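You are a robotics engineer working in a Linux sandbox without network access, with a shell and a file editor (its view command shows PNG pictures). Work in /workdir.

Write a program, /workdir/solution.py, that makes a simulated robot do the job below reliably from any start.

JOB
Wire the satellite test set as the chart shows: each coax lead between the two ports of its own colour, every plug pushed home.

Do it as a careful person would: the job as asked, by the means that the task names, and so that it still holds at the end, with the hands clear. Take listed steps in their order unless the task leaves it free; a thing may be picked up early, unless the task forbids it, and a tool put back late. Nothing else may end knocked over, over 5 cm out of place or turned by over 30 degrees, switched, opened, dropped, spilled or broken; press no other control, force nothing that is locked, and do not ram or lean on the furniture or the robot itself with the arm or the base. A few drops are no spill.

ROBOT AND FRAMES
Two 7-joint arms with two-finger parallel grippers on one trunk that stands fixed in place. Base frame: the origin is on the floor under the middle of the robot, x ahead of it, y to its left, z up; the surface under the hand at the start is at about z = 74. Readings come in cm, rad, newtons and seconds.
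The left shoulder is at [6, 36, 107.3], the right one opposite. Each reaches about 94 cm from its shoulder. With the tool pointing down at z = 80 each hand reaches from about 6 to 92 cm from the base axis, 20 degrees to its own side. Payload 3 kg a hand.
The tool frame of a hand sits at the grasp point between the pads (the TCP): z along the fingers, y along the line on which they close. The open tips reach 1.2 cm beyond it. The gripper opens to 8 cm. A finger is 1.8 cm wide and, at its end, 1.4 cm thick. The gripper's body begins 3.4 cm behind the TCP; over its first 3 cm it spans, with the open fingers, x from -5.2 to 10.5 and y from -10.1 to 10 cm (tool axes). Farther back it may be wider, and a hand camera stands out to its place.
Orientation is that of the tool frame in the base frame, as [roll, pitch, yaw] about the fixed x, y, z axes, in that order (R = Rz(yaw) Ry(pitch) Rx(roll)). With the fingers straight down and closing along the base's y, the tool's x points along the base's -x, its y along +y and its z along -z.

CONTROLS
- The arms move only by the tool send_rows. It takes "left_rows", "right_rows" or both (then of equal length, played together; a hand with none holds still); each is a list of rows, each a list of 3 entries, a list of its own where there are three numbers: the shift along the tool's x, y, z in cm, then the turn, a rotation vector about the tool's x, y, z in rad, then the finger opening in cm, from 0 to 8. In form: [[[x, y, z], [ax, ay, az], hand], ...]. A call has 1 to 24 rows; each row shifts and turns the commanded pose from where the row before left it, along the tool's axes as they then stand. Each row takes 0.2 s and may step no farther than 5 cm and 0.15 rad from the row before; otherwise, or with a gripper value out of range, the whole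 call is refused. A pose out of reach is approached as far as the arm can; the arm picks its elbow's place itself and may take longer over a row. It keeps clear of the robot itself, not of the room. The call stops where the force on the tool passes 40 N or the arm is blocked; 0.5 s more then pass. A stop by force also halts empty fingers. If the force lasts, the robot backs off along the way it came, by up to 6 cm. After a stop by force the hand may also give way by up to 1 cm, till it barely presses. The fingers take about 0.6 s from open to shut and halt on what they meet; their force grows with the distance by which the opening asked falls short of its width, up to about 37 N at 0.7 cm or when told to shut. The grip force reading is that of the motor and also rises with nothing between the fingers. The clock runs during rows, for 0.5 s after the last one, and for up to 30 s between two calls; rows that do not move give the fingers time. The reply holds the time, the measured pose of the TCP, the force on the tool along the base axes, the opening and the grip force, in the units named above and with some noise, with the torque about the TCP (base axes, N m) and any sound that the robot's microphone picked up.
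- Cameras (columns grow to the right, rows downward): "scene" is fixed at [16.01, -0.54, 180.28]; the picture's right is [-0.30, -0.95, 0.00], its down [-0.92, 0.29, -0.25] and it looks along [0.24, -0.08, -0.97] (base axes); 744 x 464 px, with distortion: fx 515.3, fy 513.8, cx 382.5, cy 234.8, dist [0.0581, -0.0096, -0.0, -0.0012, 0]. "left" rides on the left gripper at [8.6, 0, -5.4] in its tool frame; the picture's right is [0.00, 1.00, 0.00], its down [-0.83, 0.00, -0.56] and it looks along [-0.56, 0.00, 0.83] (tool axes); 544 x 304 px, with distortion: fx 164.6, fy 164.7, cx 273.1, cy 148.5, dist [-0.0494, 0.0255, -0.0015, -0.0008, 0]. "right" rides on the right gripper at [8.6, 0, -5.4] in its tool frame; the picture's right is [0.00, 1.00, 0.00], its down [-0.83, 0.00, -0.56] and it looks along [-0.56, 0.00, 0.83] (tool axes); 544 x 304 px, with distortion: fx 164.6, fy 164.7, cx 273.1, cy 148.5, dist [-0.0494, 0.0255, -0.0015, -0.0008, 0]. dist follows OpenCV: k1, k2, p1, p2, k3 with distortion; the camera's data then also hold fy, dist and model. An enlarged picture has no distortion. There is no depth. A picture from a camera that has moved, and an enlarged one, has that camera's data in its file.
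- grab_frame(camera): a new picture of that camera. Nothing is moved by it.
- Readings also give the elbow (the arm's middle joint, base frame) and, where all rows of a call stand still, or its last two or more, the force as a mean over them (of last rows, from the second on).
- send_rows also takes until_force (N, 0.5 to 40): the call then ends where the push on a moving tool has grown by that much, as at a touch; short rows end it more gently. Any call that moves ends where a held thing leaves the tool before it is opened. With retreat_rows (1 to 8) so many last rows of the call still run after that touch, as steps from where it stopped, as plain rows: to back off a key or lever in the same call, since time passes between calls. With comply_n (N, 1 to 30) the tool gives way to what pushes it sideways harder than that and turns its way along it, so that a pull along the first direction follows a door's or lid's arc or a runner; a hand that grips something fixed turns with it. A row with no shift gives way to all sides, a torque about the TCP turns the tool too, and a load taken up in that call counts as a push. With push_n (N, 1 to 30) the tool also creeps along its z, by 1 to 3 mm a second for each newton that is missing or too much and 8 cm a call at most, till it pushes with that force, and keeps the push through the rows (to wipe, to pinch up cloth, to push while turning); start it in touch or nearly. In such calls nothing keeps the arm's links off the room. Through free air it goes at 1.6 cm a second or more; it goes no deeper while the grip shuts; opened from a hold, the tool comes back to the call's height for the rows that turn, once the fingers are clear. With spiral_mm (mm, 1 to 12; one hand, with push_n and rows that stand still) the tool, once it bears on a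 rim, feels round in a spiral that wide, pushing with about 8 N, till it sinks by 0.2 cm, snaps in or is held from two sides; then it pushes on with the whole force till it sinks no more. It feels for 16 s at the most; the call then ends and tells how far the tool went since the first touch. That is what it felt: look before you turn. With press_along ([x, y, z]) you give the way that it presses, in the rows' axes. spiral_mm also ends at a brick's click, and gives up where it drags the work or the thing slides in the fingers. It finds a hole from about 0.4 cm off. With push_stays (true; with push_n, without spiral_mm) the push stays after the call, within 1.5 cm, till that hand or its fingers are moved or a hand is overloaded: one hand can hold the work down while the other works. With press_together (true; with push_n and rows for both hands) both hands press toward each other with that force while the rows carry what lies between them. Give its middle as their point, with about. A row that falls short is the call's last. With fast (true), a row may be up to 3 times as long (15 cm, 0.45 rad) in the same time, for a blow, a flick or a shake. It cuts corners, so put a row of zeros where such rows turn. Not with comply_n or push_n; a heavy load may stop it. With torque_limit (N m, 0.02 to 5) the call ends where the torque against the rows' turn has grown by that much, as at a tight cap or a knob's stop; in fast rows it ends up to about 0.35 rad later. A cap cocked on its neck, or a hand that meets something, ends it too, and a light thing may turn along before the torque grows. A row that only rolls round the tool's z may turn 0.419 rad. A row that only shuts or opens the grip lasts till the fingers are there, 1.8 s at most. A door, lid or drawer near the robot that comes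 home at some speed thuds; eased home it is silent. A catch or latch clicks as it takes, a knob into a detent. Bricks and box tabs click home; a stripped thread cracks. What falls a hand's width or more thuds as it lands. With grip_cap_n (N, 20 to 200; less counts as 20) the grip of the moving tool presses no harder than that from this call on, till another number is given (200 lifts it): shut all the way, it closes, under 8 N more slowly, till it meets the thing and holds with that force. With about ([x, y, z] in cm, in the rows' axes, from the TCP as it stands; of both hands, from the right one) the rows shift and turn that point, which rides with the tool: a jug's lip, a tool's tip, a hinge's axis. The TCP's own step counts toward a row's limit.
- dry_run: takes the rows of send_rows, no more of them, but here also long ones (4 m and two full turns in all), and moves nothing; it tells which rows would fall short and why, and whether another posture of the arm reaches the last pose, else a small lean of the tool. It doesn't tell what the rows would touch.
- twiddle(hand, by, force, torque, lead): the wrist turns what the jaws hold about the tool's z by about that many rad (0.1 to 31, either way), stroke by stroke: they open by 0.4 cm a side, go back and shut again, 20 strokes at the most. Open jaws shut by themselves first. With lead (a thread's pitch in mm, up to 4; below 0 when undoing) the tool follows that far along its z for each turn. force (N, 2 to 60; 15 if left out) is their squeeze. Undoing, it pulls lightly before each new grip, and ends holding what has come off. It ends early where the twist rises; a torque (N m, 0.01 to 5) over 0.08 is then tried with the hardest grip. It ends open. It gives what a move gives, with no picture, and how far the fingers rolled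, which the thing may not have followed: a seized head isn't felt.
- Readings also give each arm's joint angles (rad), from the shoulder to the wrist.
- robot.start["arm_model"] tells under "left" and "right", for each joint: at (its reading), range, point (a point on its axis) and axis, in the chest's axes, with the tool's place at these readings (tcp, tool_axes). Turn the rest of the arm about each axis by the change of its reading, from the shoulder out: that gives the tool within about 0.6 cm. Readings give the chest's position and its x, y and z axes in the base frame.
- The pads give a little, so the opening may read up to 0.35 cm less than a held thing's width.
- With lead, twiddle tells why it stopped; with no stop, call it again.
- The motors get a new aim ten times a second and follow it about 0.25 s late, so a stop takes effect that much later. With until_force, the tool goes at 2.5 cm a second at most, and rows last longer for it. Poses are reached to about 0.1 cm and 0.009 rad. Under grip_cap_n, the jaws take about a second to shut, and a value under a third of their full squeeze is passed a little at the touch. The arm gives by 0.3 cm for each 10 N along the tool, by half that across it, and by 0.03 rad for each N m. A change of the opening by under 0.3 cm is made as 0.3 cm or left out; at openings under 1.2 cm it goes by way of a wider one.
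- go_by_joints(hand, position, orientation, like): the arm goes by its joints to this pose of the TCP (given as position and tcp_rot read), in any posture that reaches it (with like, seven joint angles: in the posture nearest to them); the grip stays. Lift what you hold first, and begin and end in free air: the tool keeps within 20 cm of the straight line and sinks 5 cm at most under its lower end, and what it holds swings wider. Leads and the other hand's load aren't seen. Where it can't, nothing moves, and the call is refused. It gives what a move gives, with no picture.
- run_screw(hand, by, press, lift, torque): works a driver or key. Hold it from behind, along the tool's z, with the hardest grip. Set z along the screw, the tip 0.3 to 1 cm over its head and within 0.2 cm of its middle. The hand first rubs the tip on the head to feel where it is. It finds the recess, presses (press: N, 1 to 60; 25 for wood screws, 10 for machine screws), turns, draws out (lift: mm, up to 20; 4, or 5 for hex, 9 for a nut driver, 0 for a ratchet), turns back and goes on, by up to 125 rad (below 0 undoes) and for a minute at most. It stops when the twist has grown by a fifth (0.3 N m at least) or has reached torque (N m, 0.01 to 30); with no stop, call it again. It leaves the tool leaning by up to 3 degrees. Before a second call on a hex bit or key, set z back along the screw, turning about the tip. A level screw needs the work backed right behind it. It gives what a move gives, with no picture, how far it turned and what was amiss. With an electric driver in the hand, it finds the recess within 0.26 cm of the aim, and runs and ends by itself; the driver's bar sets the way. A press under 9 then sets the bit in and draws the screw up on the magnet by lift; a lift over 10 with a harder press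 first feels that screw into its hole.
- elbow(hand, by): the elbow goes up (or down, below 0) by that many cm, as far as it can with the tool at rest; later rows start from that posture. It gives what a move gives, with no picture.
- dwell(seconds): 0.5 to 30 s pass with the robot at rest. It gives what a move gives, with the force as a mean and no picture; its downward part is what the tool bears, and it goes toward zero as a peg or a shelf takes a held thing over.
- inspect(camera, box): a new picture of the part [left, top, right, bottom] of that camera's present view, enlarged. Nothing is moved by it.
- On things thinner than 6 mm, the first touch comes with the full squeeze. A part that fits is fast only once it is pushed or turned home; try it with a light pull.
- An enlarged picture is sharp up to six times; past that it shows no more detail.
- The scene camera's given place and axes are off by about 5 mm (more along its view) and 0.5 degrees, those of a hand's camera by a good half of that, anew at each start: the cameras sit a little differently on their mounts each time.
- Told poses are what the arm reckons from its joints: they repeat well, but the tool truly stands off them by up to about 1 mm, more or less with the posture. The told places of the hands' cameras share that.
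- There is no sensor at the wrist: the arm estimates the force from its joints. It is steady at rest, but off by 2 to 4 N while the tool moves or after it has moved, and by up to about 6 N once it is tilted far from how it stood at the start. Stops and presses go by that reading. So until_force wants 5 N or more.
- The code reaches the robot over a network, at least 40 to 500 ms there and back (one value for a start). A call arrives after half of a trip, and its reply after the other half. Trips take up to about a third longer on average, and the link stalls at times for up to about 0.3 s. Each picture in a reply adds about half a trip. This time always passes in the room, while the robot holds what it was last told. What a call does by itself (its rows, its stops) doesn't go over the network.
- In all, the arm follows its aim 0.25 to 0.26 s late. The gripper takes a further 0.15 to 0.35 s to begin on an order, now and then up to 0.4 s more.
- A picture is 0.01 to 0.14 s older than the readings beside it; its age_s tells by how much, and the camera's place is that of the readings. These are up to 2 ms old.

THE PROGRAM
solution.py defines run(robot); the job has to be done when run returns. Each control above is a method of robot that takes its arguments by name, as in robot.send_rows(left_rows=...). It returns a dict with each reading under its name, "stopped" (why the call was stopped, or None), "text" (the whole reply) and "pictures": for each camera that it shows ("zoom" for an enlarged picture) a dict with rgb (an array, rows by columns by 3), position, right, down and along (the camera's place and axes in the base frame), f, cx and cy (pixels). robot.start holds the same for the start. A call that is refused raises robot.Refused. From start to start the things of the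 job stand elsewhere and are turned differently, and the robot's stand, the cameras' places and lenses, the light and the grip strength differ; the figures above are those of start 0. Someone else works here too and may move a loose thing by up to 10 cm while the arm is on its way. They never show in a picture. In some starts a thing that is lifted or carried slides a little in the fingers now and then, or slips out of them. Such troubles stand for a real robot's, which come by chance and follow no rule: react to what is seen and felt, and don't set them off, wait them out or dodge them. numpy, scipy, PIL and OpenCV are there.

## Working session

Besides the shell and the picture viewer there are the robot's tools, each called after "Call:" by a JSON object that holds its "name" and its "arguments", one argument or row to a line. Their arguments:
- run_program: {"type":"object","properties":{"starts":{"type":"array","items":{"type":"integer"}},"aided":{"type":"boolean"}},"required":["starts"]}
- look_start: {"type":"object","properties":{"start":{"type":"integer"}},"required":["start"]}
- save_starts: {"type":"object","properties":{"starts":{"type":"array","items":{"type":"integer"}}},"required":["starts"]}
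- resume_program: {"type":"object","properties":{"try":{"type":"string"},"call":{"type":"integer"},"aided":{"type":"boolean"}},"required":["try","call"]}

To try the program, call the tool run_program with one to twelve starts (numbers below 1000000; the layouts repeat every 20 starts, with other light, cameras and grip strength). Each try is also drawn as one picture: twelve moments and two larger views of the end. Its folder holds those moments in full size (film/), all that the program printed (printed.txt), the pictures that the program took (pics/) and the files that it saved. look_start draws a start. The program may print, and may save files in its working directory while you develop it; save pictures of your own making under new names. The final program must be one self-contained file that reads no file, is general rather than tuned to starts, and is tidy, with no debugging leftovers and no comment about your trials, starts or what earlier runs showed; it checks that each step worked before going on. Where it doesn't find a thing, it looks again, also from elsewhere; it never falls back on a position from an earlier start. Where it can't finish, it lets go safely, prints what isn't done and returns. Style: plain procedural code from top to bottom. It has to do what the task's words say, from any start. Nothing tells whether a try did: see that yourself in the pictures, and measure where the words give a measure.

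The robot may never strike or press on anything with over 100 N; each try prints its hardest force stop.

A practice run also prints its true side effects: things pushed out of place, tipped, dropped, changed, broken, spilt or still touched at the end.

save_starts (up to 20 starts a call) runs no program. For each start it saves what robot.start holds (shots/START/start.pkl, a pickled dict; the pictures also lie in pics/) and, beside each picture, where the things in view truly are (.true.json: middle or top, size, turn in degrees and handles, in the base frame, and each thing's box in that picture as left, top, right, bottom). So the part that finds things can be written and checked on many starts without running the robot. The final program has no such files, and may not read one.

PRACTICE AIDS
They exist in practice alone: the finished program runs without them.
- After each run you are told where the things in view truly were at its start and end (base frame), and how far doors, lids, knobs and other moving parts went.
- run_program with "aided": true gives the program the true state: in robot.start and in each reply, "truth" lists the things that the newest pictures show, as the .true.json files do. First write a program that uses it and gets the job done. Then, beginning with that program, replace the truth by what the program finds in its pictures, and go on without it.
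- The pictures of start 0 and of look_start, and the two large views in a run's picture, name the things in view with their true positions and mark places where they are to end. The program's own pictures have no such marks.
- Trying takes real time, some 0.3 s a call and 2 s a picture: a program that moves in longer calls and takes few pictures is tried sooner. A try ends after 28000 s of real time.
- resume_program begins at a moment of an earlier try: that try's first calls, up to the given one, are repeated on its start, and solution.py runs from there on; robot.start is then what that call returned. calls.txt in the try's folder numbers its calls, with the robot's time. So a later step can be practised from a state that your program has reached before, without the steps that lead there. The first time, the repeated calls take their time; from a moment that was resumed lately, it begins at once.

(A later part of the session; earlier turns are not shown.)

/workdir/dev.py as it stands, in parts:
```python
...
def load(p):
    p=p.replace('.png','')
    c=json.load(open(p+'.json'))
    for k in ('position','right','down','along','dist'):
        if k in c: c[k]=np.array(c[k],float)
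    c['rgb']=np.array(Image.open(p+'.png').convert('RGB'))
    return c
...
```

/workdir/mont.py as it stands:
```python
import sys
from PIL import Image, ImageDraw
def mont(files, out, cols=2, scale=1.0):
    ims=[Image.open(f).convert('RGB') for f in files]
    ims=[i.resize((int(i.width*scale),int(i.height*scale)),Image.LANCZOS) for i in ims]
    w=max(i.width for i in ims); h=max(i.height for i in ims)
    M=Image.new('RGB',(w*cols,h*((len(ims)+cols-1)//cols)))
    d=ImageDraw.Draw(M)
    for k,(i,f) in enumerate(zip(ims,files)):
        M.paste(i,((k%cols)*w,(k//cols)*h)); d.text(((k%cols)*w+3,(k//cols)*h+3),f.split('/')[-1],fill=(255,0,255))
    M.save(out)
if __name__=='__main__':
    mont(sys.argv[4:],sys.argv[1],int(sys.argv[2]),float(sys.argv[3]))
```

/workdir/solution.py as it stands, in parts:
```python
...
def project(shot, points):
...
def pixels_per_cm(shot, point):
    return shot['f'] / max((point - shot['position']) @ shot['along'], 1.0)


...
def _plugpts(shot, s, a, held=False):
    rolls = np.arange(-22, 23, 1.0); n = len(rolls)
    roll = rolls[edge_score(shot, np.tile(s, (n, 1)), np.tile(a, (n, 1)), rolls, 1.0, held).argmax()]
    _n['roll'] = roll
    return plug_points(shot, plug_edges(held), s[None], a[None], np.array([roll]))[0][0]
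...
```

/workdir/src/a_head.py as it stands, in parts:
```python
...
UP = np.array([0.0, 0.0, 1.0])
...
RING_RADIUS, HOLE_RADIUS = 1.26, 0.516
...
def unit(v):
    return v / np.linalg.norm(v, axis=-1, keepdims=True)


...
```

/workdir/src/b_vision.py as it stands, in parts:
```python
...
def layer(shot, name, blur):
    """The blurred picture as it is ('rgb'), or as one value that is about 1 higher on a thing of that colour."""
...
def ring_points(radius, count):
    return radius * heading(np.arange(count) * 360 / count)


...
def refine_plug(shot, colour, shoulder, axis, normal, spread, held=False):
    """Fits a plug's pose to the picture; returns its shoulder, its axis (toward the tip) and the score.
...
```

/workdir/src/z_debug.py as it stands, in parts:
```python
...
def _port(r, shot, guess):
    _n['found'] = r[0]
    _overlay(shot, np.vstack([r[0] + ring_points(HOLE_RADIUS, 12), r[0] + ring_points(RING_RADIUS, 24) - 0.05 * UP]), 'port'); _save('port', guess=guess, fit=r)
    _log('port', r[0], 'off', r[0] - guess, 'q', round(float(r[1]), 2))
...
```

View /workdir/v/m.png

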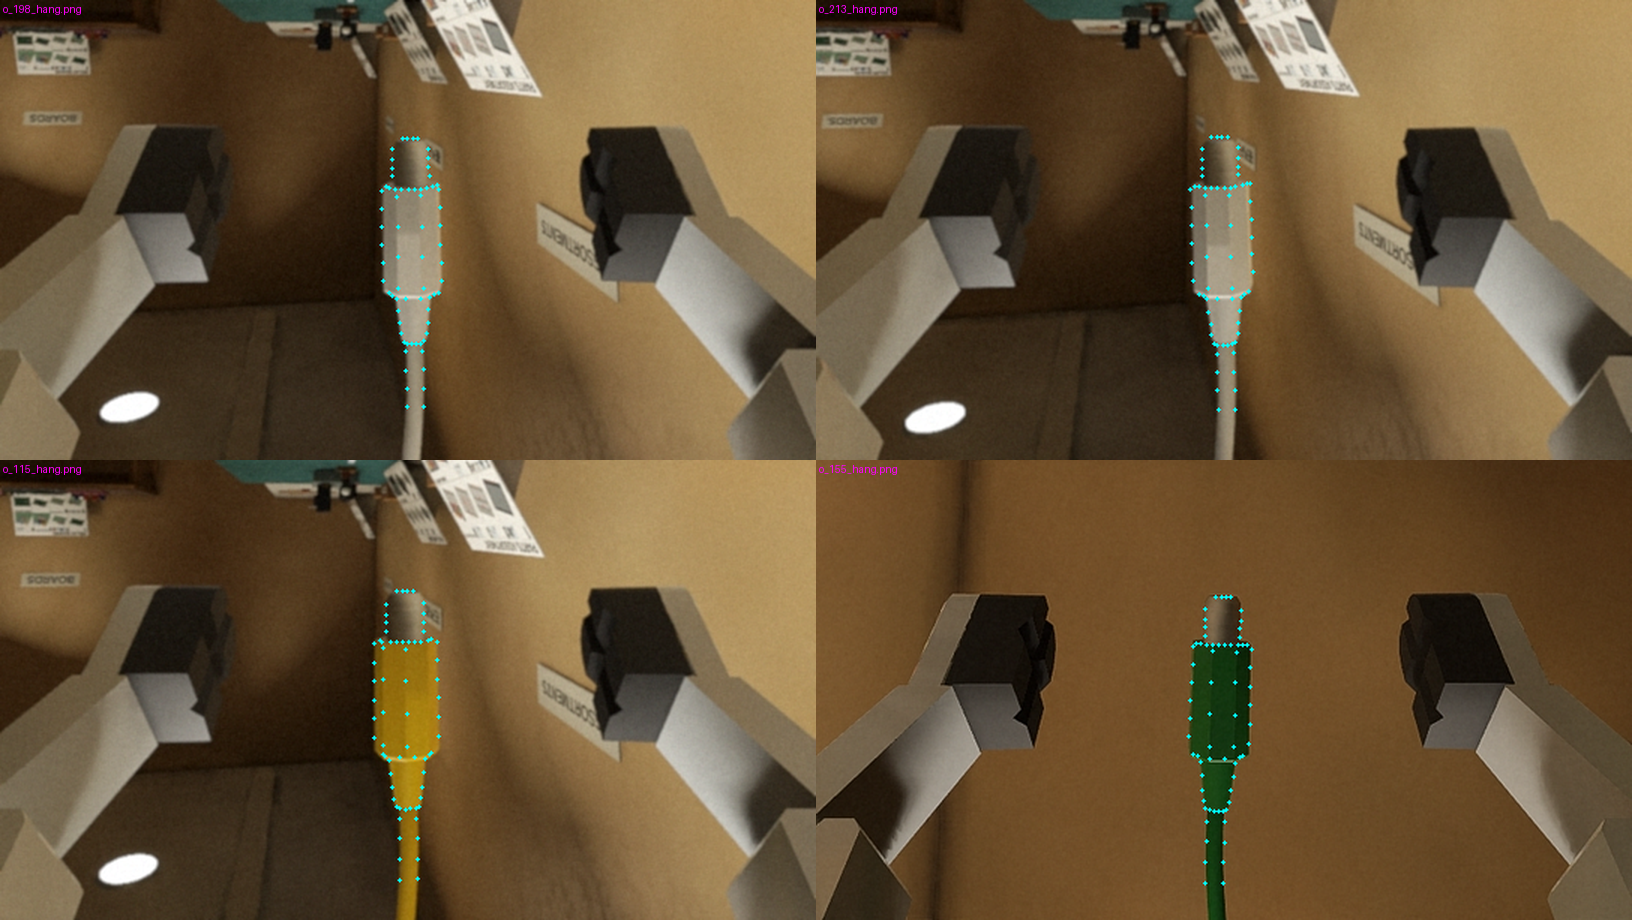

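```bash
cd /workdir && cat > t19.py <<'E'
import pickle, glob, numpy as np
from solution import *
for f in ['runs/019_start21/d_115_hang.pkl','runs/019_start21/d_196_hang.pkl','runs/019_start21/d_198_hang.pkl','runs/019_start21/d_213_hang.pkl']:
    d=pickle.load(open(f,'rb')); sh=d['shot']; s,a,q=d['fit']
    T=d['truth']; T=T['things'] if isinstance(T,dict) else T
    c=[t for t in T if t['name']==d['colour']+' coax plug']
    t=min(c,key=lambda t: np.linalg.norm(np.array(t['centre'])-s))
    print(f, 'f',sh['f'],'cam',sh['position'],'dist',np.linalg.norm(s-1.235*a-sh['position']),'true',np.linalg.norm(np.array(t['centre'])-sh['position']), 'ppc', pixels_per_cm(sh,s-1.235*a))
    print(t)
E
python t19.py
```

```text
runs/019_start21/d_115_hang.pkl f 402.3 cam [49.84 -4.17 96.62] dist 15.718421488194636 true 16.02741570020576 ppc 28.231486433110128
{'name': 'yellow coax plug', 'centre': [52.3, -19.5, 100.6], 'size': [1.5, 1.5, 4.7], 'yaw': -124.0, 'tilt': 2, 'foot_top_z': [98.2, 103.0]}
runs/019_start21/d_196_hang.pkl f 365.6 cam [48.15  1.3  95.66] dist 21.51392832385001 true 22.719660565802087 ppc 18.628719062903418
{'name': 'white coax plug', 'centre': [53.3, -20.2, 100.9], 'size': [1.5, 1.5, 4.7], 'yaw': -141.0, 'tilt': 2, 'foot_top_z': [98.5, 103.3]}
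runs/019_start21/d_198_hang.pkl f 404.2 cam [50.68 -3.61 96.61] dist 16.25367975210943 true 17.33181710767952 ppc 27.45933866314268
{'name': 'white coax plug', 'centre': [53.3, -20.2, 100.9], 'size': [1.5, 1.5, 4.7], 'yaw': -141.0, 'tilt': 2, 'foot_top_z': [98.5, 103.3]}
runs/019_start21/d_213_hang.pkl f 415.4 cam [50.11 -3.93 96.08] dist 16.635952109899858 true 17.618473000700384 ppc 27.50594102504633
{'name': 'white coax plug', 'centre': [52.8, -20.8, 100.4], 'size': [1.5, 1.5, 4.7], 'yaw': -140.0, 'tilt': 3, 'foot_top_z': [98.0, 102.8]}
```

```bash
cd /workdir && cat > t19.py <<'E'
import pickle, glob, sys, numpy as np
from solution import *
import solution as S
def truth(d,s):
    T=d['truth']; T=T['things'] if isinstance(T,dict) else T
    c=[t for t in T if t['name']==d['colour']+' coax plug']
    return min(c,key=lambda t: np.linalg.norm(np.array(t['centre'])-s))
def crop(sh,s,a,pts=None,k=5,half=(45,110)):
    u=project(sh,(s-1.235*a)[None])[0]
    M=np.array([[k,0,k*(half[0]-u[0])],[0,k,k*(half[1]-u[1])]])
    im=cv2.warpAffine(sh['rgb'],M,(2*half[0]*k,2*half[1]*k),flags=cv2.INTER_CUBIC)
    if pts is not None:
        for v in project(sh,pts): cv2.circle(im,tuple(int(x) for x in (M@[v[0],v[1],1]).round()),2,(0,255,255),-1)
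    return im
if __name__=='__main__':
  out=[]
  for f in ['runs/019_start21/d_115_hang.pkl','runs/019_start21/d_198_hang.pkl']:
    d=pickle.load(open(f,'rb')); sh=d['shot']; s,a,q=d['fit']; t=truth(d,s)
    out.append(crop(sh,s,a,None,4))
    out.append(crop(sh,s,a,S._plugpts(sh,s,a),4))
  cv2.imwrite('v/m.png',np.hstack(out)[...,::-1])
E
python t19.py
```

```text
(no output)
```

View /workdir/v/m.png

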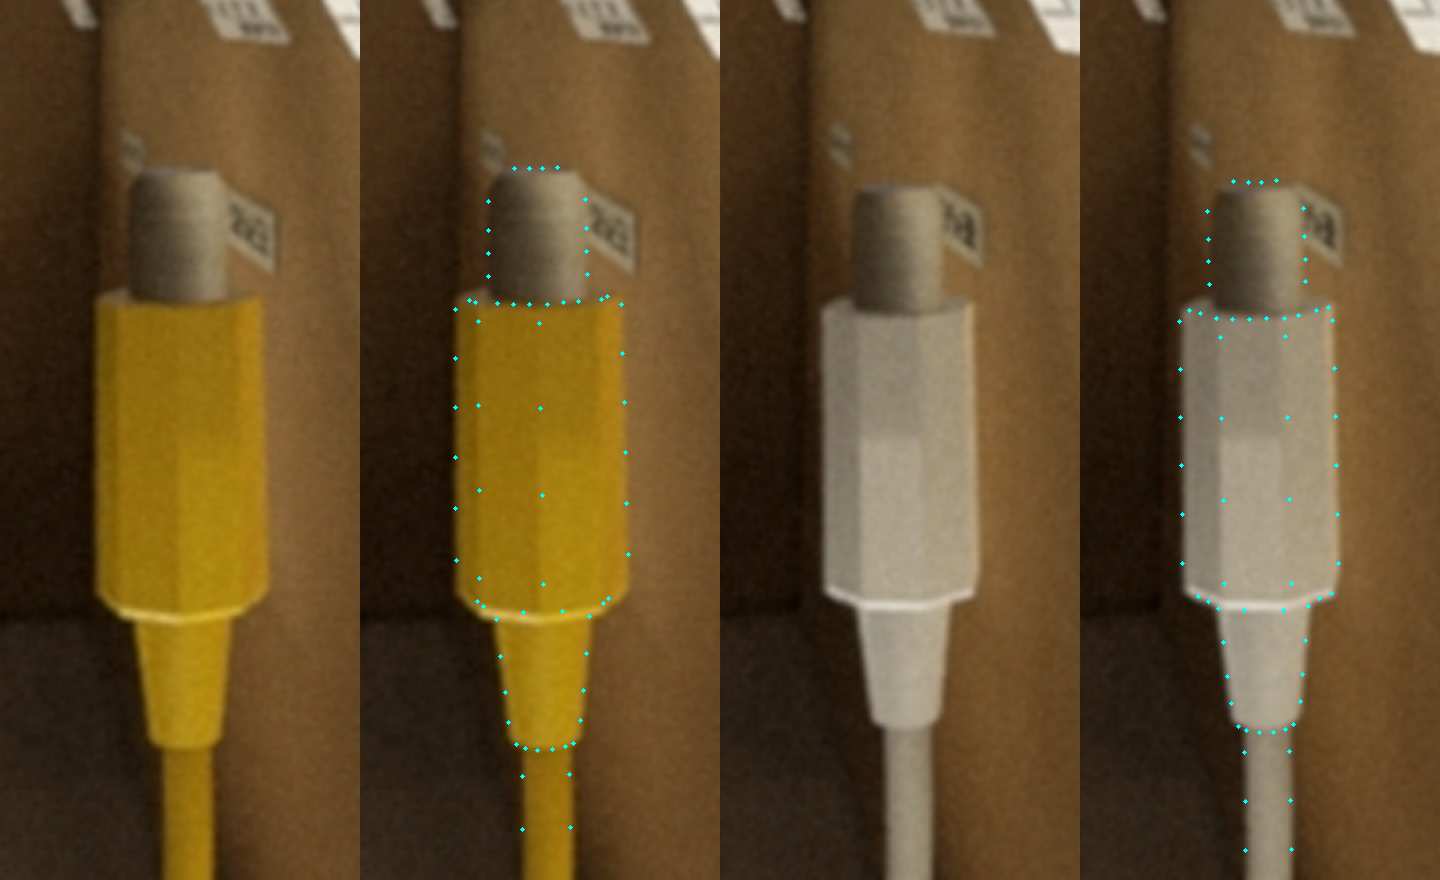

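```bash
cd /workdir && grep -n "white\|SETBACK\|MISSED\|STUCK" runs/019_start25/log.txt | cut -c1-200 | head -30; ls runs/019_start25/o_*hang* | tail -22 | tr '\n' ' '
```

```text
18:[54 97s] SETBACK black the plug is no longer where it was seen
31:[100 180s] push left MISSED lean 105.0 shoulder-aim [-0.04  0.09  1.43] ahead/aside of found [0.27 0.03] F [0.3, -1.2, 5.8]
32:[102 183s] push left MISSED lean 105.0 shoulder-aim [ 0.06 -0.02  1.41] ahead/aside of found [ 0.31 -0.04] F [0.2, -2.0, 6.3]
33:[104 186s] push left MISSED lean 105.0 shoulder-aim [-0.03 -0.06  1.41] ahead/aside of found [-0.06  0.05] F [-0.7, -0.8, 7.1]
36:[110 192s] push left MISSED lean 105.0 shoulder-aim [ 0.   -0.02  1.37] ahead/aside of found [0.15 0.01] F [-0.8, -1.2, 5.3]
37:[112 195s] push left MISSED lean 105.0 shoulder-aim [ 0.02 -0.01  1.4 ] ahead/aside of found [0.15 0.15] F [0.7, -1.0, 4.2]
38:[114 198s] push left MISSED lean 105.0 shoulder-aim [ 0.04 -0.03  1.37] ahead/aside of found [ 0.13 -0.17] F [-0.6, -3.6, 5.7]
41:[120 204s] push left MISSED lean 105.0 shoulder-aim [ 0.02 -0.    1.35] ahead/aside of found [ 0.16 -0.01] F [-0.3, -1.6, 3.7]
69:[209 366s] found white [([49.4, -18.9, 74.7], 80, 0.66), ([54.1, -19.7, 74.7], 80, 0.65)]
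71:[215 383s] picked white [('right', 1.31)]
72:[221 403s] hang white [ 57.16 -22.65 101.21] off [0.47 2.37 2.21] tilt 8.7 az -79 q 0.23 err [-0.88  2.14  1.83] true tilt 2 yaw -124.0
73:[223 414s] hang white [ 57.36 -23.94 101.63] off [0.67 1.07 2.63] tilt 13.3 az -84 q 0.23 err [-0.67  0.94  2.23] true tilt 2 yaw -124.0
74:[226 435s] hang white [ 52.92 -36.38  90.77] off [ -3.77 -11.37  -8.23] tilt 24.0 az -151 q 0.4 err [ -4.64 -11.54  -8.7 ] true tilt 2 yaw -124.0
75:[229 450s] hang white [ 57.04 -41.44 100.74] off [  0.35 -16.43   1.74] tilt 4.6 az -166 q 0.45 err [ -0.87 -16.82   1.38] true tilt 2 yaw -124.0
76:[231 458s] hang white [ 57.6  -40.48 100.34] off [ 0.57  0.96 -0.4 ] tilt 7.0 az -64 q 0.19 err [ 0.24 -1.75 -1.73] true tilt 9 yaw -142.0
77:[233 463s] hang white [ 58.45 -41.34  99.1 ] off [ 1.41  0.1  -1.65] tilt 5.2 az 18 q 0.23 err [ 0.84 -3.08 -2.87] true tilt 7 yaw -139.0
78:[235 468s] hang white [ 58.43 -40.53  99.17] off [ 1.39  0.91 -1.57] tilt 16.5 az 74 q 0.26 err [ 0.83 -2.57 -2.85] true tilt 7 yaw -139.0
79:[237 472s] hang white [ 58.44 -40.85  99.11] off [ 1.4   0.59 -1.64] tilt 12.7 az 68 q 0.25 err [ 0.84 -2.81 -2.89] true tilt 7 yaw -139.0
80:[239 477s] hang white [ 58.67 -40.35  99.18] off [ 1.63  1.08 -1.57] tilt 17.3 az 59 q 0.27 err [ 0.98 -2.37 -2.84] true tilt 7 yaw -140.0
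81:[241 482s] hang white [ 58.67 -40.33  99.18] off [ 1.63  1.11 -1.56] tilt 17.2 az 59 q 0.27 err [ 0.98 -2.34 -2.84] true tilt 7 yaw -139.0
82:[243 487s] hang white [ 58.42 -40.62  99.14] off [ 1.38  0.82 -1.6 ] tilt 15.7 az 73 q 0.27 err [ 0.82 -2.64 -2.87] true tilt 7 yaw -139.0
83:[245 491s] hang white [ 58.42 -40.48  99.17] off [ 1.39  0.96 -1.57] tilt 17.3 az 75 q 0.26 err [ 0.83 -2.54 -2.85] true tilt 7 yaw -139.0
84:[245 491s] SETBACK white the hanging plug did not come to rest
86:[254 512s] hang white [ 57.41 -28.7   99.92] off [ 0.72 -3.68  0.92] tilt 5.6 az -110 q 0.2 err [ 0.35 -3.18  0.95] true tilt 3 yaw -125.0
87:[256 522s] hang white [ 50.08 -22.71  99.67] off [-6.61  2.3   0.67] tilt 33.0 az 2 q 0.24 err [-7.69  2.67  0.51] true tilt 3 yaw -125.0
88:[259 534s] hang white [ 52.74 -35.16  90.91] off [ -3.95 -10.14  -8.09] tilt 25.4 az -151 q 0.38 err [-3.9  -9.5  -8.17] true tilt 3 yaw -125.0
89:[262 544s] hang white [ 55.78 -41.85 100.14] off [ -0.91 -16.84   1.14] tilt 7.7 az -104 q 0.49 err [ -1.28 -16.29   1.17] true tilt 3 yaw -125.0
90:[264 549s] hang white [ 55.83 -41.92  98.33] off [ 0.05 -0.07 -1.81] tilt 31.5 az -14 q 0.21 err [-1.1  -2.77 -3.71] true tilt 10 yaw -136.0
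91:[266 553s] hang white [ 57.32 -41.55  98.47] off [ 1.54  0.31 -1.67] tilt 14.6 az 68 q 0.23 err [ 0.81 -3.24 -3.33] true tilt 7 yaw -134.0
92:[268 557s] hang white [ 57.37 -41.21  98.53] off [ 1.59  0.64 -1.61] tilt 18.0 az 70 q 0.21 err [ 0.84 -2.97 -3.29] true tilt 7 yaw -135.0
runs/019_start25/o_259_hang.png runs/019_start25/o_262_hang.png runs/019_start25/o_264_hang.png runs/019_start25/o_266_hang.png runs/019_start25/o_268_hang.png runs/019_start25/o_270_hang.png runs/019_start25/o_272_hang.png runs/019_start25/o_274_hang.png runs/019_start25/o_276_hang.png runs/019_start25/o_278_hang.png runs/019_start25/o_287_hang.png runs/019_start25/o_289_hang.png runs/019_start25/o_292_hang.png runs/019_start25/o_295_hang.png runs/019_start25/o_297_hang.png runs/019_start25/o_299_hang.png runs/019_start25/o_301_hang.png runs/019_start25/o_303_hang.png runs/019_start25/o_305_hang.png runs/019_start25/o_307_hang.png runs/019_start25/o_309_hang.png runs/019_start25/o_311_hang.png 
```

```bash
cd /workdir && grep -n "SETBACK\|MISSED\|STUCK\|Force\|force" runs/019_start2[134]/log.txt | cut -c1-220 | head -50
```

```text
runs/019_start21/log.txt:31:[83 155s] push right MISSED lean 260.0 shoulder-aim [-0.    0.03  1.1 ] ahead/aside of found [ 0.1  -0.01] F [0.1, 1.2, 1.1]
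runs/019_start21/log.txt:69:[200 384s] SETBACK white the fingers missed the hanging plug
runs/019_start21/log.txt:73:[215 419s] SETBACK white the fingers missed the hanging plug
runs/019_start21/log.txt:77:[230 456s] SETBACK white the fingers missed the hanging plug
runs/019_start23/log.txt:25:[73 135s] push right MISSED lean 220.0 shoulder-aim [-0.07  0.02  1.15] ahead/aside of found [ 0.22 -0.04] F [-2.4, -2.0, 3.3]
runs/019_start23/log.txt:71:[210 390s] push left STUCK lean 120.0 shoulder-aim [ 0.18 -0.3  -0.11] ahead/aside of found [-0.12  0.  ] F [3.0, 1.3, 26.2]
runs/019_start23/log.txt:74:[216 396s] push left MISSED lean 120.0 shoulder-aim [-0.04 -0.06  0.92] ahead/aside of found [0.2  0.07] F [2.8, 2.4, 3.6]
runs/019_start23/log.txt:75:[218 400s] push left MISSED lean 120.0 shoulder-aim [0.06 0.09 0.87] ahead/aside of found [0.28 0.06] F [2.2, 2.4, 1.6]
runs/019_start23/log.txt:76:[220 403s] push left STUCK lean 120.0 shoulder-aim [-0.05 -0.05  0.76] ahead/aside of found [ 0.21 -0.08] F [2.9, 0.4, 0.6]
runs/019_start23/log.txt:79:[226 410s] push left STUCK lean 125.0 shoulder-aim [-0.07 -0.01  0.71] ahead/aside of found [0.27 0.07] F [3.3, 2.6, 3.2]
runs/019_start23/log.txt:80:[227 411s] SETBACK white the plug in the left hand could not be pushed home
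runs/019_start23/log.txt:92:[259 483s] SETBACK white the hanging plug did not come to rest
runs/019_start23/log.txt:102:[287 559s] SETBACK white the left hand was held up (None)
runs/019_start23/log.txt:115:[320 647s] SETBACK white the hanging plug did not come to rest
runs/019_start23/log.txt:127:[350 738s] SETBACK white the hanging plug did not come to rest
runs/019_start24/log.txt:26:[74 153s] push right STUCK lean 220.0 shoulder-aim [0.07 0.06 0.48] ahead/aside of found [0.05 0.02] F [3.2, 1.2, 0.8]
runs/019_start24/log.txt:32:[89 178s] push left MISSED lean 105.0 shoulder-aim [0.02 0.   1.42] ahead/aside of found [ 0.17 -0.01] F [-0.6, -1.6, 1.5]
runs/019_start24/log.txt:33:[91 182s] push left MISSED lean 105.0 shoulder-aim [0.05 0.08 1.43] ahead/aside of found [ 0.42 -0.06] F [-0.5, -1.5, -0.4]
runs/019_start24/log.txt:34:[93 185s] push left MISSED lean 105.0 shoulder-aim [-0.06 -0.13  1.4 ] ahead/aside of found [-0.11  0.1 ] F [-0.2, -1.3, -0.7]
runs/019_start24/log.txt:82:[230 483s] push left STUCK lean 120.0 shoulder-aim [ 0.19 -0.23 -0.48] ahead/aside of found [-0.11 -0.04] F [1.9, -3.5, 17.5]
runs/019_start24/log.txt:85:[234 486s] SETBACK white the left hand has no clear way to [ 46.9 -11.1  85.1]
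runs/019_start24/log.txt:86:[234 486s] SETBACK white the left hand has no clear way to [ 46.9 -11.1  85.1]
runs/019_start24/log.txt:87:[234 486s] SETBACK white the left hand has no clear way to [ 46.9 -11.1  85.1]
```

```bash
cd /workdir && python mont.py v/m.png 2 1.4 runs/019_start25/o_221_hang.png runs/019_start25/o_229_hang.png runs/019_start25/o_231_hang.png runs/019_start25/o_254_hang.png; sed -n 28,46p runs/019_start25/log.txt | cut -c1-200; sed -n 95,125p runs/019_start25/calls.txt | cut -c1-260
```

```text
[91 166s] push right HOME lean 220.0 shoulder-aim [-0.06 -0.08  0.03] ahead/aside of found [0.26 0.03] F [-2.9, -2.0, 1.2]
[97 176s] port [65.5  15.7  79.91] off [ 0.16 -0.49 -0.29] q 0.64
[98 176s] grip left angle 41.6 side 0.4 behind 2.13 beside 0.75 y 0.05 w 1.3 roll 2 q 0.74 tilt 0.8 az 45 err [-0.08  0.03  0.05] true tilt 1 yaw 128.0
[100 180s] push left MISSED lean 105.0 shoulder-aim [-0.04  0.09  1.43] ahead/aside of found [0.27 0.03] F [0.3, -1.2, 5.8]
[102 183s] push left MISSED lean 105.0 shoulder-aim [ 0.06 -0.02  1.41] ahead/aside of found [ 0.31 -0.04] F [0.2, -2.0, 6.3]
[104 186s] push left MISSED lean 105.0 shoulder-aim [-0.03 -0.06  1.41] ahead/aside of found [-0.06  0.05] F [-0.7, -0.8, 7.1]
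[107 188s] port [65.55 15.79 79.94] off [ 0.2  -0.4  -0.26] q 0.64
[108 188s] grip left angle 41.6 side 0.3 behind 2.14 beside 0.79 y -0.03 w 1.3 roll 1 q 0.75 tilt 0.2 az 140 err [ 0.01 -0.01  0.01] true tilt 0 yaw 128.0
[110 192s] push left MISSED lean 105.0 shoulder-aim [ 0.   -0.02  1.37] ahead/aside of found [0.15 0.01] F [-0.8, -1.2, 5.3]
[112 195s] push left MISSED lean 105.0 shoulder-aim [ 0.02 -0.01  1.4 ] ahead/aside of found [0.15 0.15] F [0.7, -1.0, 4.2]
[114 198s] push left MISSED lean 105.0 shoulder-aim [ 0.04 -0.03  1.37] ahead/aside of found [ 0.13 -0.17] F [-0.6, -3.6, 5.7]
[117 200s] port [65.52 15.77 79.97] off [ 0.17 -0.43 -0.23] q 0.64
[118 200s] grip left angle 42.3 side 0.3 behind 2.12 beside 0.82 y 0.03 w 1.3 roll 2 q 0.74 tilt 0.7 az 120 err [-0.03 -0.03  0.03] true tilt 1 yaw 128.0
[120 204s] push left MISSED lean 105.0 shoulder-aim [ 0.02 -0.    1.35] ahead/aside of found [ 0.16 -0.01] F [-0.3, -1.6, 3.7]
[122 208s] push left HOME lean 105.0 shoulder-aim [-0.01  0.    0.26] ahead/aside of found [0.53 0.01] F [0.4, -2.6, 4.2]
[129 215s] found yellow [([68.1, -21.9, 74.7], 59, 0.59), ([72.2, -24.4, 74.7], 59, 0.58)]
[129 215s] plan pick right [ 72.18 -24.44  74.69] -50.0 0 2.8
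[135 232s] picked yellow [('right', 1.31)]
[141 251s] hang yellow [ 58.47 -25.81  99.27] off [ 1.78 -0.8   0.27] tilt 3.6 az -95 q 0.63 err [-0.13  0.06 -0.1 ] true tilt 3 yaw -141.0
95 174.5 s go_by_joints
96 176.0 s go_by_joints
97 176.1 s inspect
98 176.4 s inspect
99 177.8 s send_rows
100 179.9 s send_rows
101 180.7 s send_rows
102 182.8 s send_rows
103 183.6 s send_rows
104 185.7 s send_rows
105 186.5 s send_rows
106 187.8 s go_by_joints
107 187.9 s inspect
108 188.3 s inspect
109 189.6 s send_rows
110 191.8 s send_rows
111 192.7 s send_rows
112 194.7 s send_rows
113 195.5 s send_rows
114 197.6 s send_rows
115 198.3 s send_rows
116 199.8 s go_by_joints
117 199.9 s inspect
118 200.2 s inspect
119 201.7 s send_rows
120 203.7 s send_rows
121 204.6 s send_rows
122 207.7 s send_rows
123 208.8 s send_rows
124 210.1 s send_rows
125 211.6 s send_rows
```

View /workdir/v/m.png

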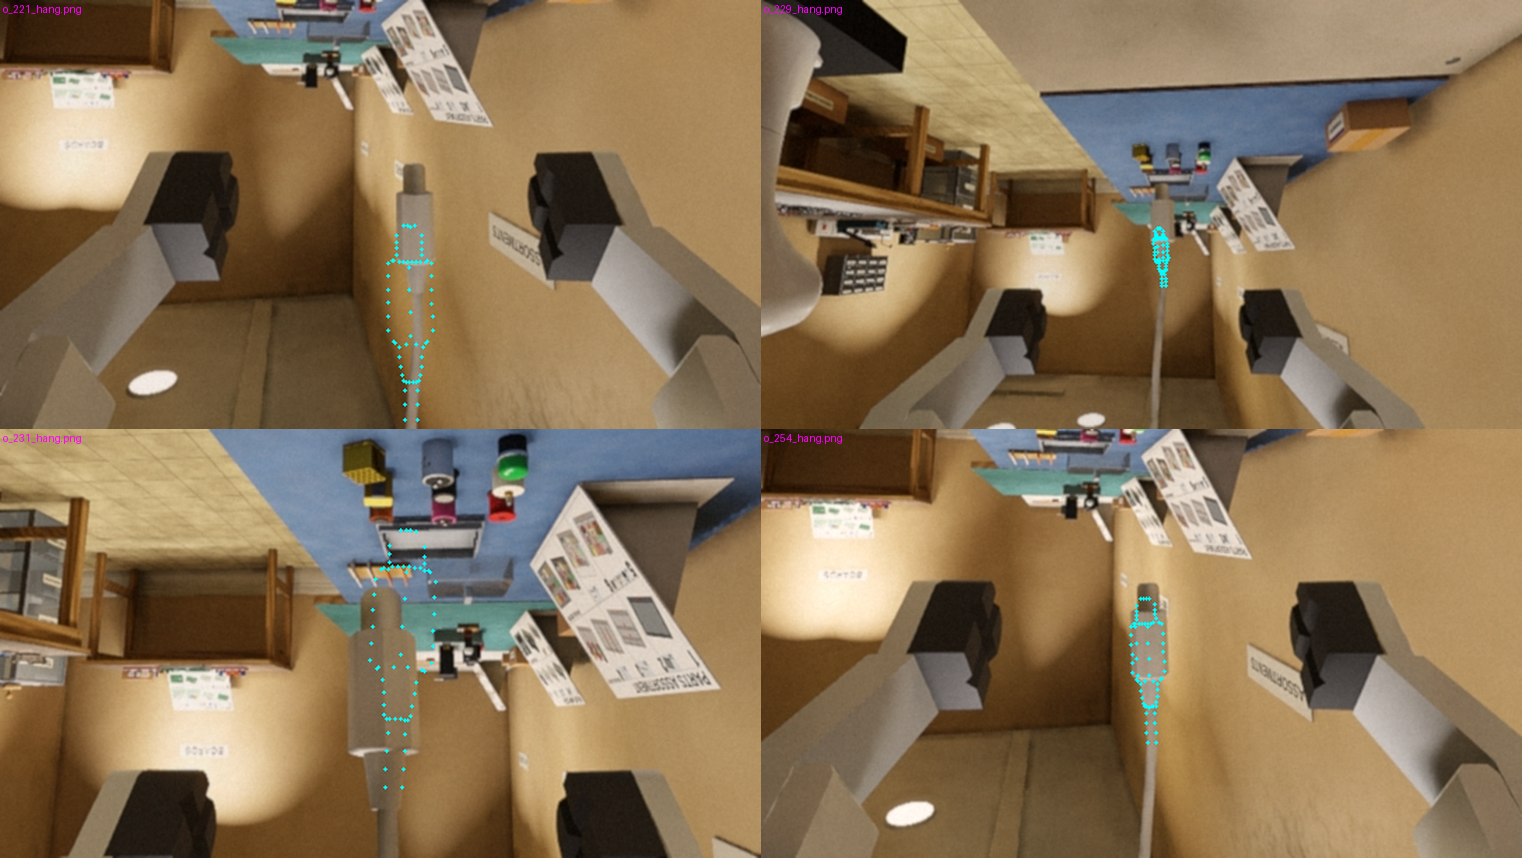

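```bash
cd /workdir && cat > t20.py <<'E'
from t19 import *
d=pickle.load(open('runs/019_start25/d_221_hang.pkl','rb')); sh=d['shot']; s,a,q=d['fit']; t=truth(d,s)
c=np.array(t['centre']); a=-UP; s=c+1.235*a
toward=unit((s-sh['position'])*[1,1,0])
r=refine_plug(sh,'white',s,a,toward,[0.3,0.15,1,5,6]); print(r, r[0]-s)
L=layer(sh,'white',1.0); L=np.clip((L-L.mean())*60+128,0,255).astype(np.uint8)
cv2.imwrite('v/m.png',np.hstack([sh['rgb'][...,::-1],np.dstack([L]*3)]))
u=project(sh,c[None])[0].astype(int); print(sh['rgb'][u[1],u[0]-22:u[0]+24:3])
E
python t20.py; ls runs/019_start25/pics | sed -n 1,200p | tr '\n' ' ' | cut -c1-1500; ls runs/019_start25/film
```

```text
(array([ 57.85, -24.67,  99.3 ]), array([ 0.  , -0.05, -1.  ]), np.float64(0.14873773470816853)) [-0.15 -0.07 -0.07]
[[173 136  80]
 [189 152  97]
 [164 140 103]
 [135 120 102]
 [152 138 117]
 [153 135 119]
 [150 135 118]
 [154 138 119]
 [155 138 119]
 [151 137 118]
 [157 135 109]
 [166 137  95]
 [173 138  87]
 [168 133  83]
 [167 132  82]
 [166 133  84]]
000_left.json 000_left.png 000_right.json 000_right.png 000_scene.json 000_scene.png 003_left.json 003_left.png 004_right.json 004_right.png 008_left.json 008_left.png 009_right.json 009_right.png 010_zoom.json 010_zoom.png 013_zoom.json 013_zoom.png 026_zoom.json 026_zoom.png 029_zoom.json 029_zoom.png 034_zoom.json 034_zoom.png 035_zoom.json 035_zoom.png 037_zoom.json 037_zoom.png 038_zoom.json 038_zoom.png 048_zoom.json 048_zoom.png 049_zoom.json 049_zoom.png 058_left.json 058_left.png 059_right.json 059_right.png 060_zoom.json 060_zoom.png 061_zoom.json 061_zoom.png 063_zoom.json 063_zoom.png 064_zoom.json 064_zoom.png 067_zoom.json 067_zoom.png 073_left.json 073_left.png 074_right.json 074_right.png 075_zoom.json 075_zoom.png 076_zoom.json 076_zoom.png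 078_zoom.json 078_zoom.png 079_zoom.json 079_zoom.png 080_zoom.json 080_zoom.png 081_zoom.json 081_zoom.png 082_zoom.json 082_zoom.png 085_zoom.json 085_zoom.png 098_zoom.json 098_zoom.png 100_zoom.json 100_zoom.png 105_zoom.json 105_zoom.png 106_zoom.json 106_zoom.png 109_zoom.json 109_zoom.png 110_zoom.json 110_zoom.png 119_zoom.json 119_zoom.png 120_zoom.json 120_zoom.png 130_zoom.json 130_zoom.png 131_zoom.json 131_zoom.png 142_zoom.json 142_zoom.png 143_zoom.json 143_zoom.png 153_left.json 153_left.png 154_right.json 154_right.png 155_zoom.json 155_zoom.png 158_zoom.json 158_zoom.png 169_zoom.json 169_zoom.png 172_zoom.json 172_zoom.png 176_zoom.json 176_zoom.png 177_zoom.json 177_zoom.png 179_zoom.json 179_zoom.png 1
00_0s.png
01_27s.png
02_70s.png
03_97s.png
04_124s.png
05_161s.png
06_212s.png
07_269s.png
08_333s.png
09_414s.png
10_549s.png
11_682s.png
```

View /workdir/v/m.png

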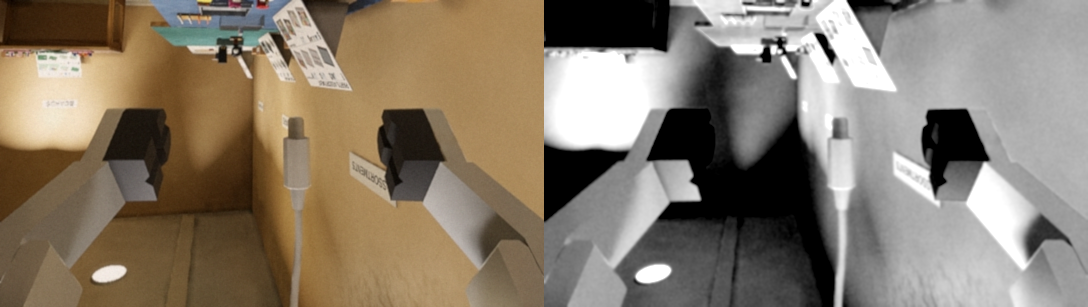

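```bash
cd /workdir && grep -l spiral *.py src_v1/* runs/*/solution.py 2>/dev/null; grep -n "spiral" ex*.py runs/0*/solution.py | head; grep -h "push " runs/018_start22/log.txt runs/019_*/log.txt | grep HOME | awk '{print $4, $7, $0}' | sed 's/\[[0-9]* [0-9]*s\] push//' | cut -c1-130 | awk '{print}' | head -50
```

```text
runs/009_start0/solution.py
runs/009_start0/solution.py:144:    for dh, dy, pitch, mode in [(0,0,4,'hard'),(0,0,-8,'hard'),(0,0,8,'push'),(.3,0,0,'spiral'),(0,-.3,5,'spiral'),(0,0,8,'regrip'),(0,0,-2,'regrip')]:
runs/009_start0/solution.py:156:        if mode == 'spiral':
runs/009_start0/solution.py:157:            r = note(robot.send_rows(left_rows=rows(0, 3), push_n=26, press_along=down, spiral_mm=5)); rep('in', r)
right 220.0  right HOME lean 220.0 shoulder-aim [ 0.08  0.06 -0.02] ahead/aside of found [0.07 0.  ] F [-1.5, -1.0, 23.4]
left 105.0  left HOME lean 105.0 shoulder-aim [-0.   -0.01 -0.01] ahead/aside of found [0.16 0.  ] F [0.7, -2.1, 0.0]
right 260.0  right HOME lean 260.0 shoulder-aim [-0.   -0.02 -0.03] ahead/aside of found [0.33 0.  ] F [-0.1, 1.7, 1.7]
left 105.0  left HOME lean 105.0 shoulder-aim [-0.05  0.16  0.18] ahead/aside of found [0.33 0.  ] F [-1.4, -0.4, 0.0]
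right 240.0  right HOME lean 240.0 shoulder-aim [ 0.01  0.03 -0.  ] ahead/aside of found [ 0.18 -0.  ] F [-0.6, 1.4, 1.7]
left 110.0  left HOME lean 110.0 shoulder-aim [ 0.03 -0.16 -0.11] ahead/aside of found [0.08 0.03] F [-0.3, -3.6, 0.0]
right 245.0  right HOME lean 245.0 shoulder-aim [0.01 0.09 0.03] ahead/aside of found [ 0.11 -0.03] F [-1.7, 0.5, 0.9]
left 105.0  left HOME lean 105.0 shoulder-aim [ 0.    0.04 -0.02] ahead/aside of found [ 0.21 -0.  ] F [1.8, -1.7, 0.0]
right 220.0  right HOME lean 220.0 shoulder-aim [ 0.03 -0.05 -0.01] ahead/aside of found [0.18 0.06] F [-0.1, -1.0, 1.7]
left 105.0  left HOME lean 105.0 shoulder-aim [-0.01  0.04  0.03] ahead/aside of found [ 0.21 -0.01] F [1.4, 1.1, 2.5]
right 220.0  right HOME lean 220.0 shoulder-aim [-0.02  0.03  0.07] ahead/aside of found [ 0.35 -0.01] F [-0.8, -2.1, 2.0]
left 105.0  left HOME lean 105.0 shoulder-aim [-0.03  0.09  0.04] ahead/aside of found [0.29 0.  ] F [2.5, 2.3, 2.1]
right 235.0  right HOME lean 235.0 shoulder-aim [ 0.07  0.01 -0.03] ahead/aside of found [0.2  0.06] F [1.7, -0.5, 2.4]
left 110.0  left HOME lean 110.0 shoulder-aim [ 0.05 -0.02 -0.04] ahead/aside of found [ 0.19 -0.04] F [2.3, 0.3, 1.9]
right 240.0  right HOME lean 240.0 shoulder-aim [-0.05 -0.05  0.08] ahead/aside of found [0.3  0.01] F [0.5, -1.5, 3.4]
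left 105.0  left HOME lean 105.0 shoulder-aim [-0.07  0.03  0.04] ahead/aside of found [0.26 0.04] F [-1.7, 3.9, 3.2]
right 240.0  right HOME lean 240.0 shoulder-aim [-0.    0.02  0.  ] ahead/aside of found [0.24 0.01] F [-2.8, 1.0, 0.5]
right 220.0  right HOME lean 220.0 shoulder-aim [ 0.1   0.02 -0.05] ahead/aside of found [0.08 0.05] F [-3.6, 0.3, 22.6]
left 105.0  left HOME lean 105.0 shoulder-aim [-0.02  0.01  0.03] ahead/aside of found [0.18 0.02] F [0.5, -1.7, -0.6]
right 220.0  right HOME lean 220.0 shoulder-aim [-0.06 -0.05  0.  ] ahead/aside of found [0.22 0.02] F [-2.2, -0.9, 2.3]
left 105.0  left HOME lean 105.0 shoulder-aim [-0.03  0.06  0.15] ahead/aside of found [0.24 0.02] F [-2.0, 0.2, 1.2]
right 240.0  right HOME lean 240.0 shoulder-aim [-0.01  0.03 -0.05] ahead/aside of found [0.15 0.  ] F [0.1, 0.7, -0.2]
left 105.0  left HOME lean 105.0 shoulder-aim [ 0.01 -0.06 -0.32] ahead/aside of found [0.14 0.02] F [-7.5, -0.3, 22.5]
right 235.0  right HOME lean 235.0 shoulder-aim [-0.02 -0.08 -0.06] ahead/aside of found [0.24 0.04] F [-2.1, -0.9, 0.6]
left 100.0  left HOME lean 100.0 shoulder-aim [0.   0.   0.06] ahead/aside of found [0.18 0.01] F [-1.5, -1.6, 1.1]
right 235.0  right HOME lean 235.0 shoulder-aim [-0.01 -0.01  0.07] ahead/aside of found [0.21 0.03] F [-0.1, 0.0, -1.0]
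right 220.0  right HOME lean 220.0 shoulder-aim [ 0.02  0.01 -0.01] ahead/aside of found [0.15 0.  ] F [0.7, 0.9, 0.4]
left 110.0  left HOME lean 110.0 shoulder-aim [-0.02 -0.01  0.  ] ahead/aside of found [0.16 0.02] F [0.4, -2.9, 6.7]
right 220.0  right HOME lean 220.0 shoulder-aim [-0.06 -0.08  0.03] ahead/aside of found [0.26 0.03] F [-2.9, -2.0, 1.2]
left 105.0  left HOME lean 105.0 shoulder-aim [-0.01  0.    0.26] ahead/aside of found [0.53 0.01] F [0.4, -2.6, 4.2]
right 240.0  right HOME lean 240.0 shoulder-aim [ 0.03  0.05 -0.03] ahead/aside of found [0.15 0.01] F [0.1, 0.2, -0.1]
left 115.0  left HOME lean 115.0 shoulder-aim [ 0.1  -0.06 -0.02] ahead/aside of found [ 0.21 -0.05] F [1.1, -3.1, 5.6]
right 240.0  right HOME lean 240.0 shoulder-aim [ 0.01 -0.06 -0.  ] ahead/aside of found [0.23 0.05] F [-1.4, 1.9, -0.6]
left 105.0  left HOME lean 105.0 shoulder-aim [-0.08  0.    0.03] ahead/aside of found [0.29 0.06] F [1.3, -2.5, 4.5]grep: runs/018_start22/log.txt: No such file or directory
```

```bash
cd /workdir && sed -n 135,175p runs/009_start0/solution.py; cut -c1-330 runs/009_start0/printed.txt | tail -50
```

```text
    port = np.array([53.18, 1.3, 80.2])
    p0 = port+0.85*hv(120)+[0,0,3.6]; R0 = frame(120, 40)
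    tip = port+[0,0,0.45]
    h = hv(120); y = R0[:,1]
    c = robot.grab_frame(camera='right')['pictures']['right']
    def rep(n, r):
        d = pose('left')[0]-p
        print('   ', n, np.array([d@h, d@y, d[2]]), 'F', r['left_wrist_force'], r['left_gripper_width'], r.get('heard'), (r['stopped'] or '')[:150], r['t'])
    def rows(d, n, w=0): return [[(R.T@[0,0,d]).tolist(),[0,0,0],w]]*n
    for dh, dy, pitch, mode in [(0,0,4,'hard'),(0,0,-8,'hard'),(0,0,8,'push'),(.3,0,0,'spiral'),(0,-.3,5,'spiral'),(0,0,8,'regrip'),(0,0,-2,'regrip')]:
        Q = Rot.from_rotvec(np.radians(pitch)*y).as_matrix()
        p = tip+Q@(p0-tip)+dh*h+dy*y; R = Q@R0
        for _ in range(2):
            pp, RR = pose('left')
            note(robot.send_rows(left_rows=rows_to(pp, RR, p, R, 0)))
        print(dh, dy, pitch, mode)
        down = (R.T@[0,0,-1]).tolist()
        if mode == 'hard':
            rep('in', note(robot.send_rows(left_rows=rows(-0.2, 14), until_force=35)))
        if mode == 'push':
            rep('in', note(robot.send_rows(left_rows=rows(0, 20), push_n=28, press_along=down)))
        if mode == 'spiral':
            r = note(robot.send_rows(left_rows=rows(0, 3), push_n=26, press_along=down, spiral_mm=5)); rep('in', r)
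            print([l for l in r['text'].split('\n') if not l.startswith(('left_','right_','chest'))])
        if mode == 'regrip':
            rep('in', note(robot.send_rows(left_rows=rows(-0.1, 20), until_force=12)))
            zoom(robot, 'right', port+[0,0,2], 26, c)
            rep('open', note(robot.send_rows(left_rows=rows(0, 3, 1.9))))
            zoom(robot, 'right', port+[0,0,2], 26, c)
            rep('shut', note(robot.send_rows(left_rows=rows(0, 3, 0))))
            rep('in', note(robot.send_rows(left_rows=rows(-0.2, 10), until_force=25)))
        zoom(robot, 'right', port+[0,0,2], 26, c)
        rep('out', note(robot.send_rows(left_rows=rows(0.3, 8))))
0 0 4 hard
    in [ 0.06  0.03 -1.6 ] F [-3.0, 3.7, 29.9] 1.29 snap  45.6
    out [ 0.04 -0.01 -0.37] F [2.2, -1.7, 1.5] 1.29 pop  49.0
0 0 -8 hard
    in [-0.03  0.02 -1.07] F [0.8, -1.4, 5.5] 1.29 None stopped in row 14 (left hand): the force on the tool changed by as much as was asked; the commanded pose now lies on the row's line, as far along as t 55.5
    out [ 0.01 -0.    1.27] F [1.2, -2.1, 2.7] 1.29 None  58.9
0 0 8 push
    in [-0.13 -0.   -0.99] F [-3.9, 2.4, 27.4] 1.29 None  66.9
    out [-0.12  0.01  0.14] F [3.6, 0.0, 1.0] 1.29 None  70.2
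0.3 0 0 spiral
    in [-0.65 -0.04 -0.88] F [4.5, -1.3, 5.5] 1.29 None  90.7
['t: 90.7', "left joints allow a turn about the tool's z of: [4.014, -4.014]", 'the left tool went since the first touch: [0.3, -0.64, -0.34]']
    out [-0.6   0.01  1.39] F [2.0, -1.8, 1.2] 1.29 None  94.0
0 -0.3 5 spiral
    in [-0.36  0.26 -1.08] F [0.5, -1.1, 2.6] 1.29 None stopped in row 3 (left hand): it sank and bears again, or is held from two sides; the commanded pose is now the measured one 112.1
['t: 112.1', "left joints allow a turn about the tool's z of: [4.363, -4.189]", 'the left tool went since the first touch: [0.41, -0.07, -0.47]', 'stopped in row 3 (left hand): it sank and bears again, or is held from two sides; the commanded pose is now the measured one']
    out [-0.34  0.3   1.32] F [2.4, -2.9, 1.8] 1.29 None  115.4
0 0 8 regrip
    in [-0.02 -0.02 -0.72] F [1.4, -0.9, 1.9] 1.29 None stopped in row 15 (left hand): the force on the tool changed by as much as was asked; the commanded pose now lies on the row's line, as far along as t 121.8
    open [-0.02 -0.02 -0.72] F [1.4, -0.8, 1.3] 1.92 None  124.8
    shut [-0.02 -0.02 -0.72] F [1.4, -0.8, 1.2] 0.0 None  127.5
    in [ 0.   -0.04 -0.76] F [1.6, -1.2, 5.4] 0.0 None stopped in row 8 (left hand): the force on the tool changed by as much as was asked; the commanded pose now lies on the row's line, as far along as th 130.0
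    out [-0.03 -0.02  1.53] F [1.1, -1.0, 1.1] 0.0 None  133.4
0 0 -2 regrip
    in [ 0.08 -0.07 -0.66] F [0.6, -1.1, 3.1] 0.0 None stopped in row 13 (left hand): the force on the tool changed by as much as was asked; the commanded pose now lies on the row's line, as far along as t 139.6
    open [-0.01  0.   -0.66] F [1.0, -0.5, 1.1] 1.89 None  142.3
    shut [-0.   -0.   -0.64] F [-0.9, -0.1, 1.0] 0.0 None  145.0
    in [ 0.02 -0.02 -0.65] F [2.1, 0.4, 4.0] 0.0 None stopped in row 7 (left hand): the force on the tool changed by as much as was asked; the commanded pose now lies on the row's line, as far along as th 147.4
    out [-0.01 -0.06  1.64] F [1.6, -2.3, 0.8] 0.0 None  150.7
```

```bash
cd /workdir && cat > t21.py <<'E'
from t19 import *
def pcrop(sh,c,pts=None,size=(380,300),cm=3.4):
    u=project(sh,c[None])[0]; k=size[0]/(np.linalg.norm(project(sh,(c+cm*sh['right'])[None])[0]-u))
    M=np.array([[k,0,size[0]/2-k*u[0]],[0,k,size[1]/2-k*u[1]]])
    im=cv2.warpAffine(sh['rgb'],M,size,flags=cv2.INTER_CUBIC)
    if pts is not None:
        for v in project(sh,pts): cv2.circle(im,tuple(int(x) for x in (M@[v[0],v[1],1]).round()),1,(0,255,255),-1)
    return im
def sheet(ims,cols):
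    ims=ims+[ims[0]*0]*(-len(ims)%cols)
    cv2.imwrite('v/m.png',np.vstack([np.hstack(ims[i:i+cols]) for i in range(0,len(ims),cols)])[...,::-1])
if __name__=='__main__':
  out=[]
  fs=sorted(glob.glob('runs/019_start23/d_*_port.pkl'))[:10]+['runs/019_start25/d_097_port.pkl',sorted(glob.glob('runs/019_start24/d_*_port.pkl'))[-1]]
  for f in fs:
    d=pickle.load(open(f,'rb')); c=d['fit'][0]
    out.append(pcrop(d['shot'],c,np.vstack([c + ring_points(HOLE_RADIUS, 12), c + ring_points(RING_RADIUS, 24) - 0.05 * UP])))
    print(f,c-d['guess'],d['guess'],d['fit'][1])
  sheet(out,4)
E
python t21.py
```

```text
runs/019_start23/d_030_port.pkl [0.18 0.24 0.16] [64.54 -2.2  77.7 ] 0.5352951
runs/019_start23/d_039_port.pkl [ 0.28  0.03 -0.03] [58.06 11.22 80.2 ] 0.6221462
runs/019_start23/d_070_port.pkl [0.32 0.39 0.06] [64.53 -5.8  77.7 ] 0.5699699
runs/019_start23/d_081_port.pkl [ 0.34 -0.05 -0.12] [65.26 11.19 80.2 ] 0.6592968
runs/019_start23/d_112_port.pkl [0.19 0.25 0.18] [64.52 -9.4  77.7 ] 0.59850717
runs/019_start23/d_121_port.pkl [ 0.26  0.01 -0.  ] [54.46 11.23 80.2 ] 0.5992401
runs/019_start23/d_158_port.pkl [0.26 0.33 0.02] [ 64.5 -13.   77.7] 0.60455126
runs/019_start23/d_167_port.pkl [ 0.33 -0.05 -0.06] [61.66 11.21 80.2 ] 0.6449871
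runs/019_start23/d_198_port.pkl [0.2  0.28 0.12] [ 60.5  -12.99  77.7 ] 0.6173136
runs/019_start23/d_207_port.pkl [0.12 0.34 0.27] [48.75 -1.54 78.1 ] 0.3788078
runs/019_start25/d_097_port.pkl [ 0.16 -0.49 -0.29] [65.35 16.2  80.2 ] 0.6374863
runs/019_start24/d_233_port.pkl [-0.05  0.38  0.09] [ 48.81 -11.53  78.1 ] 0.4382604
```

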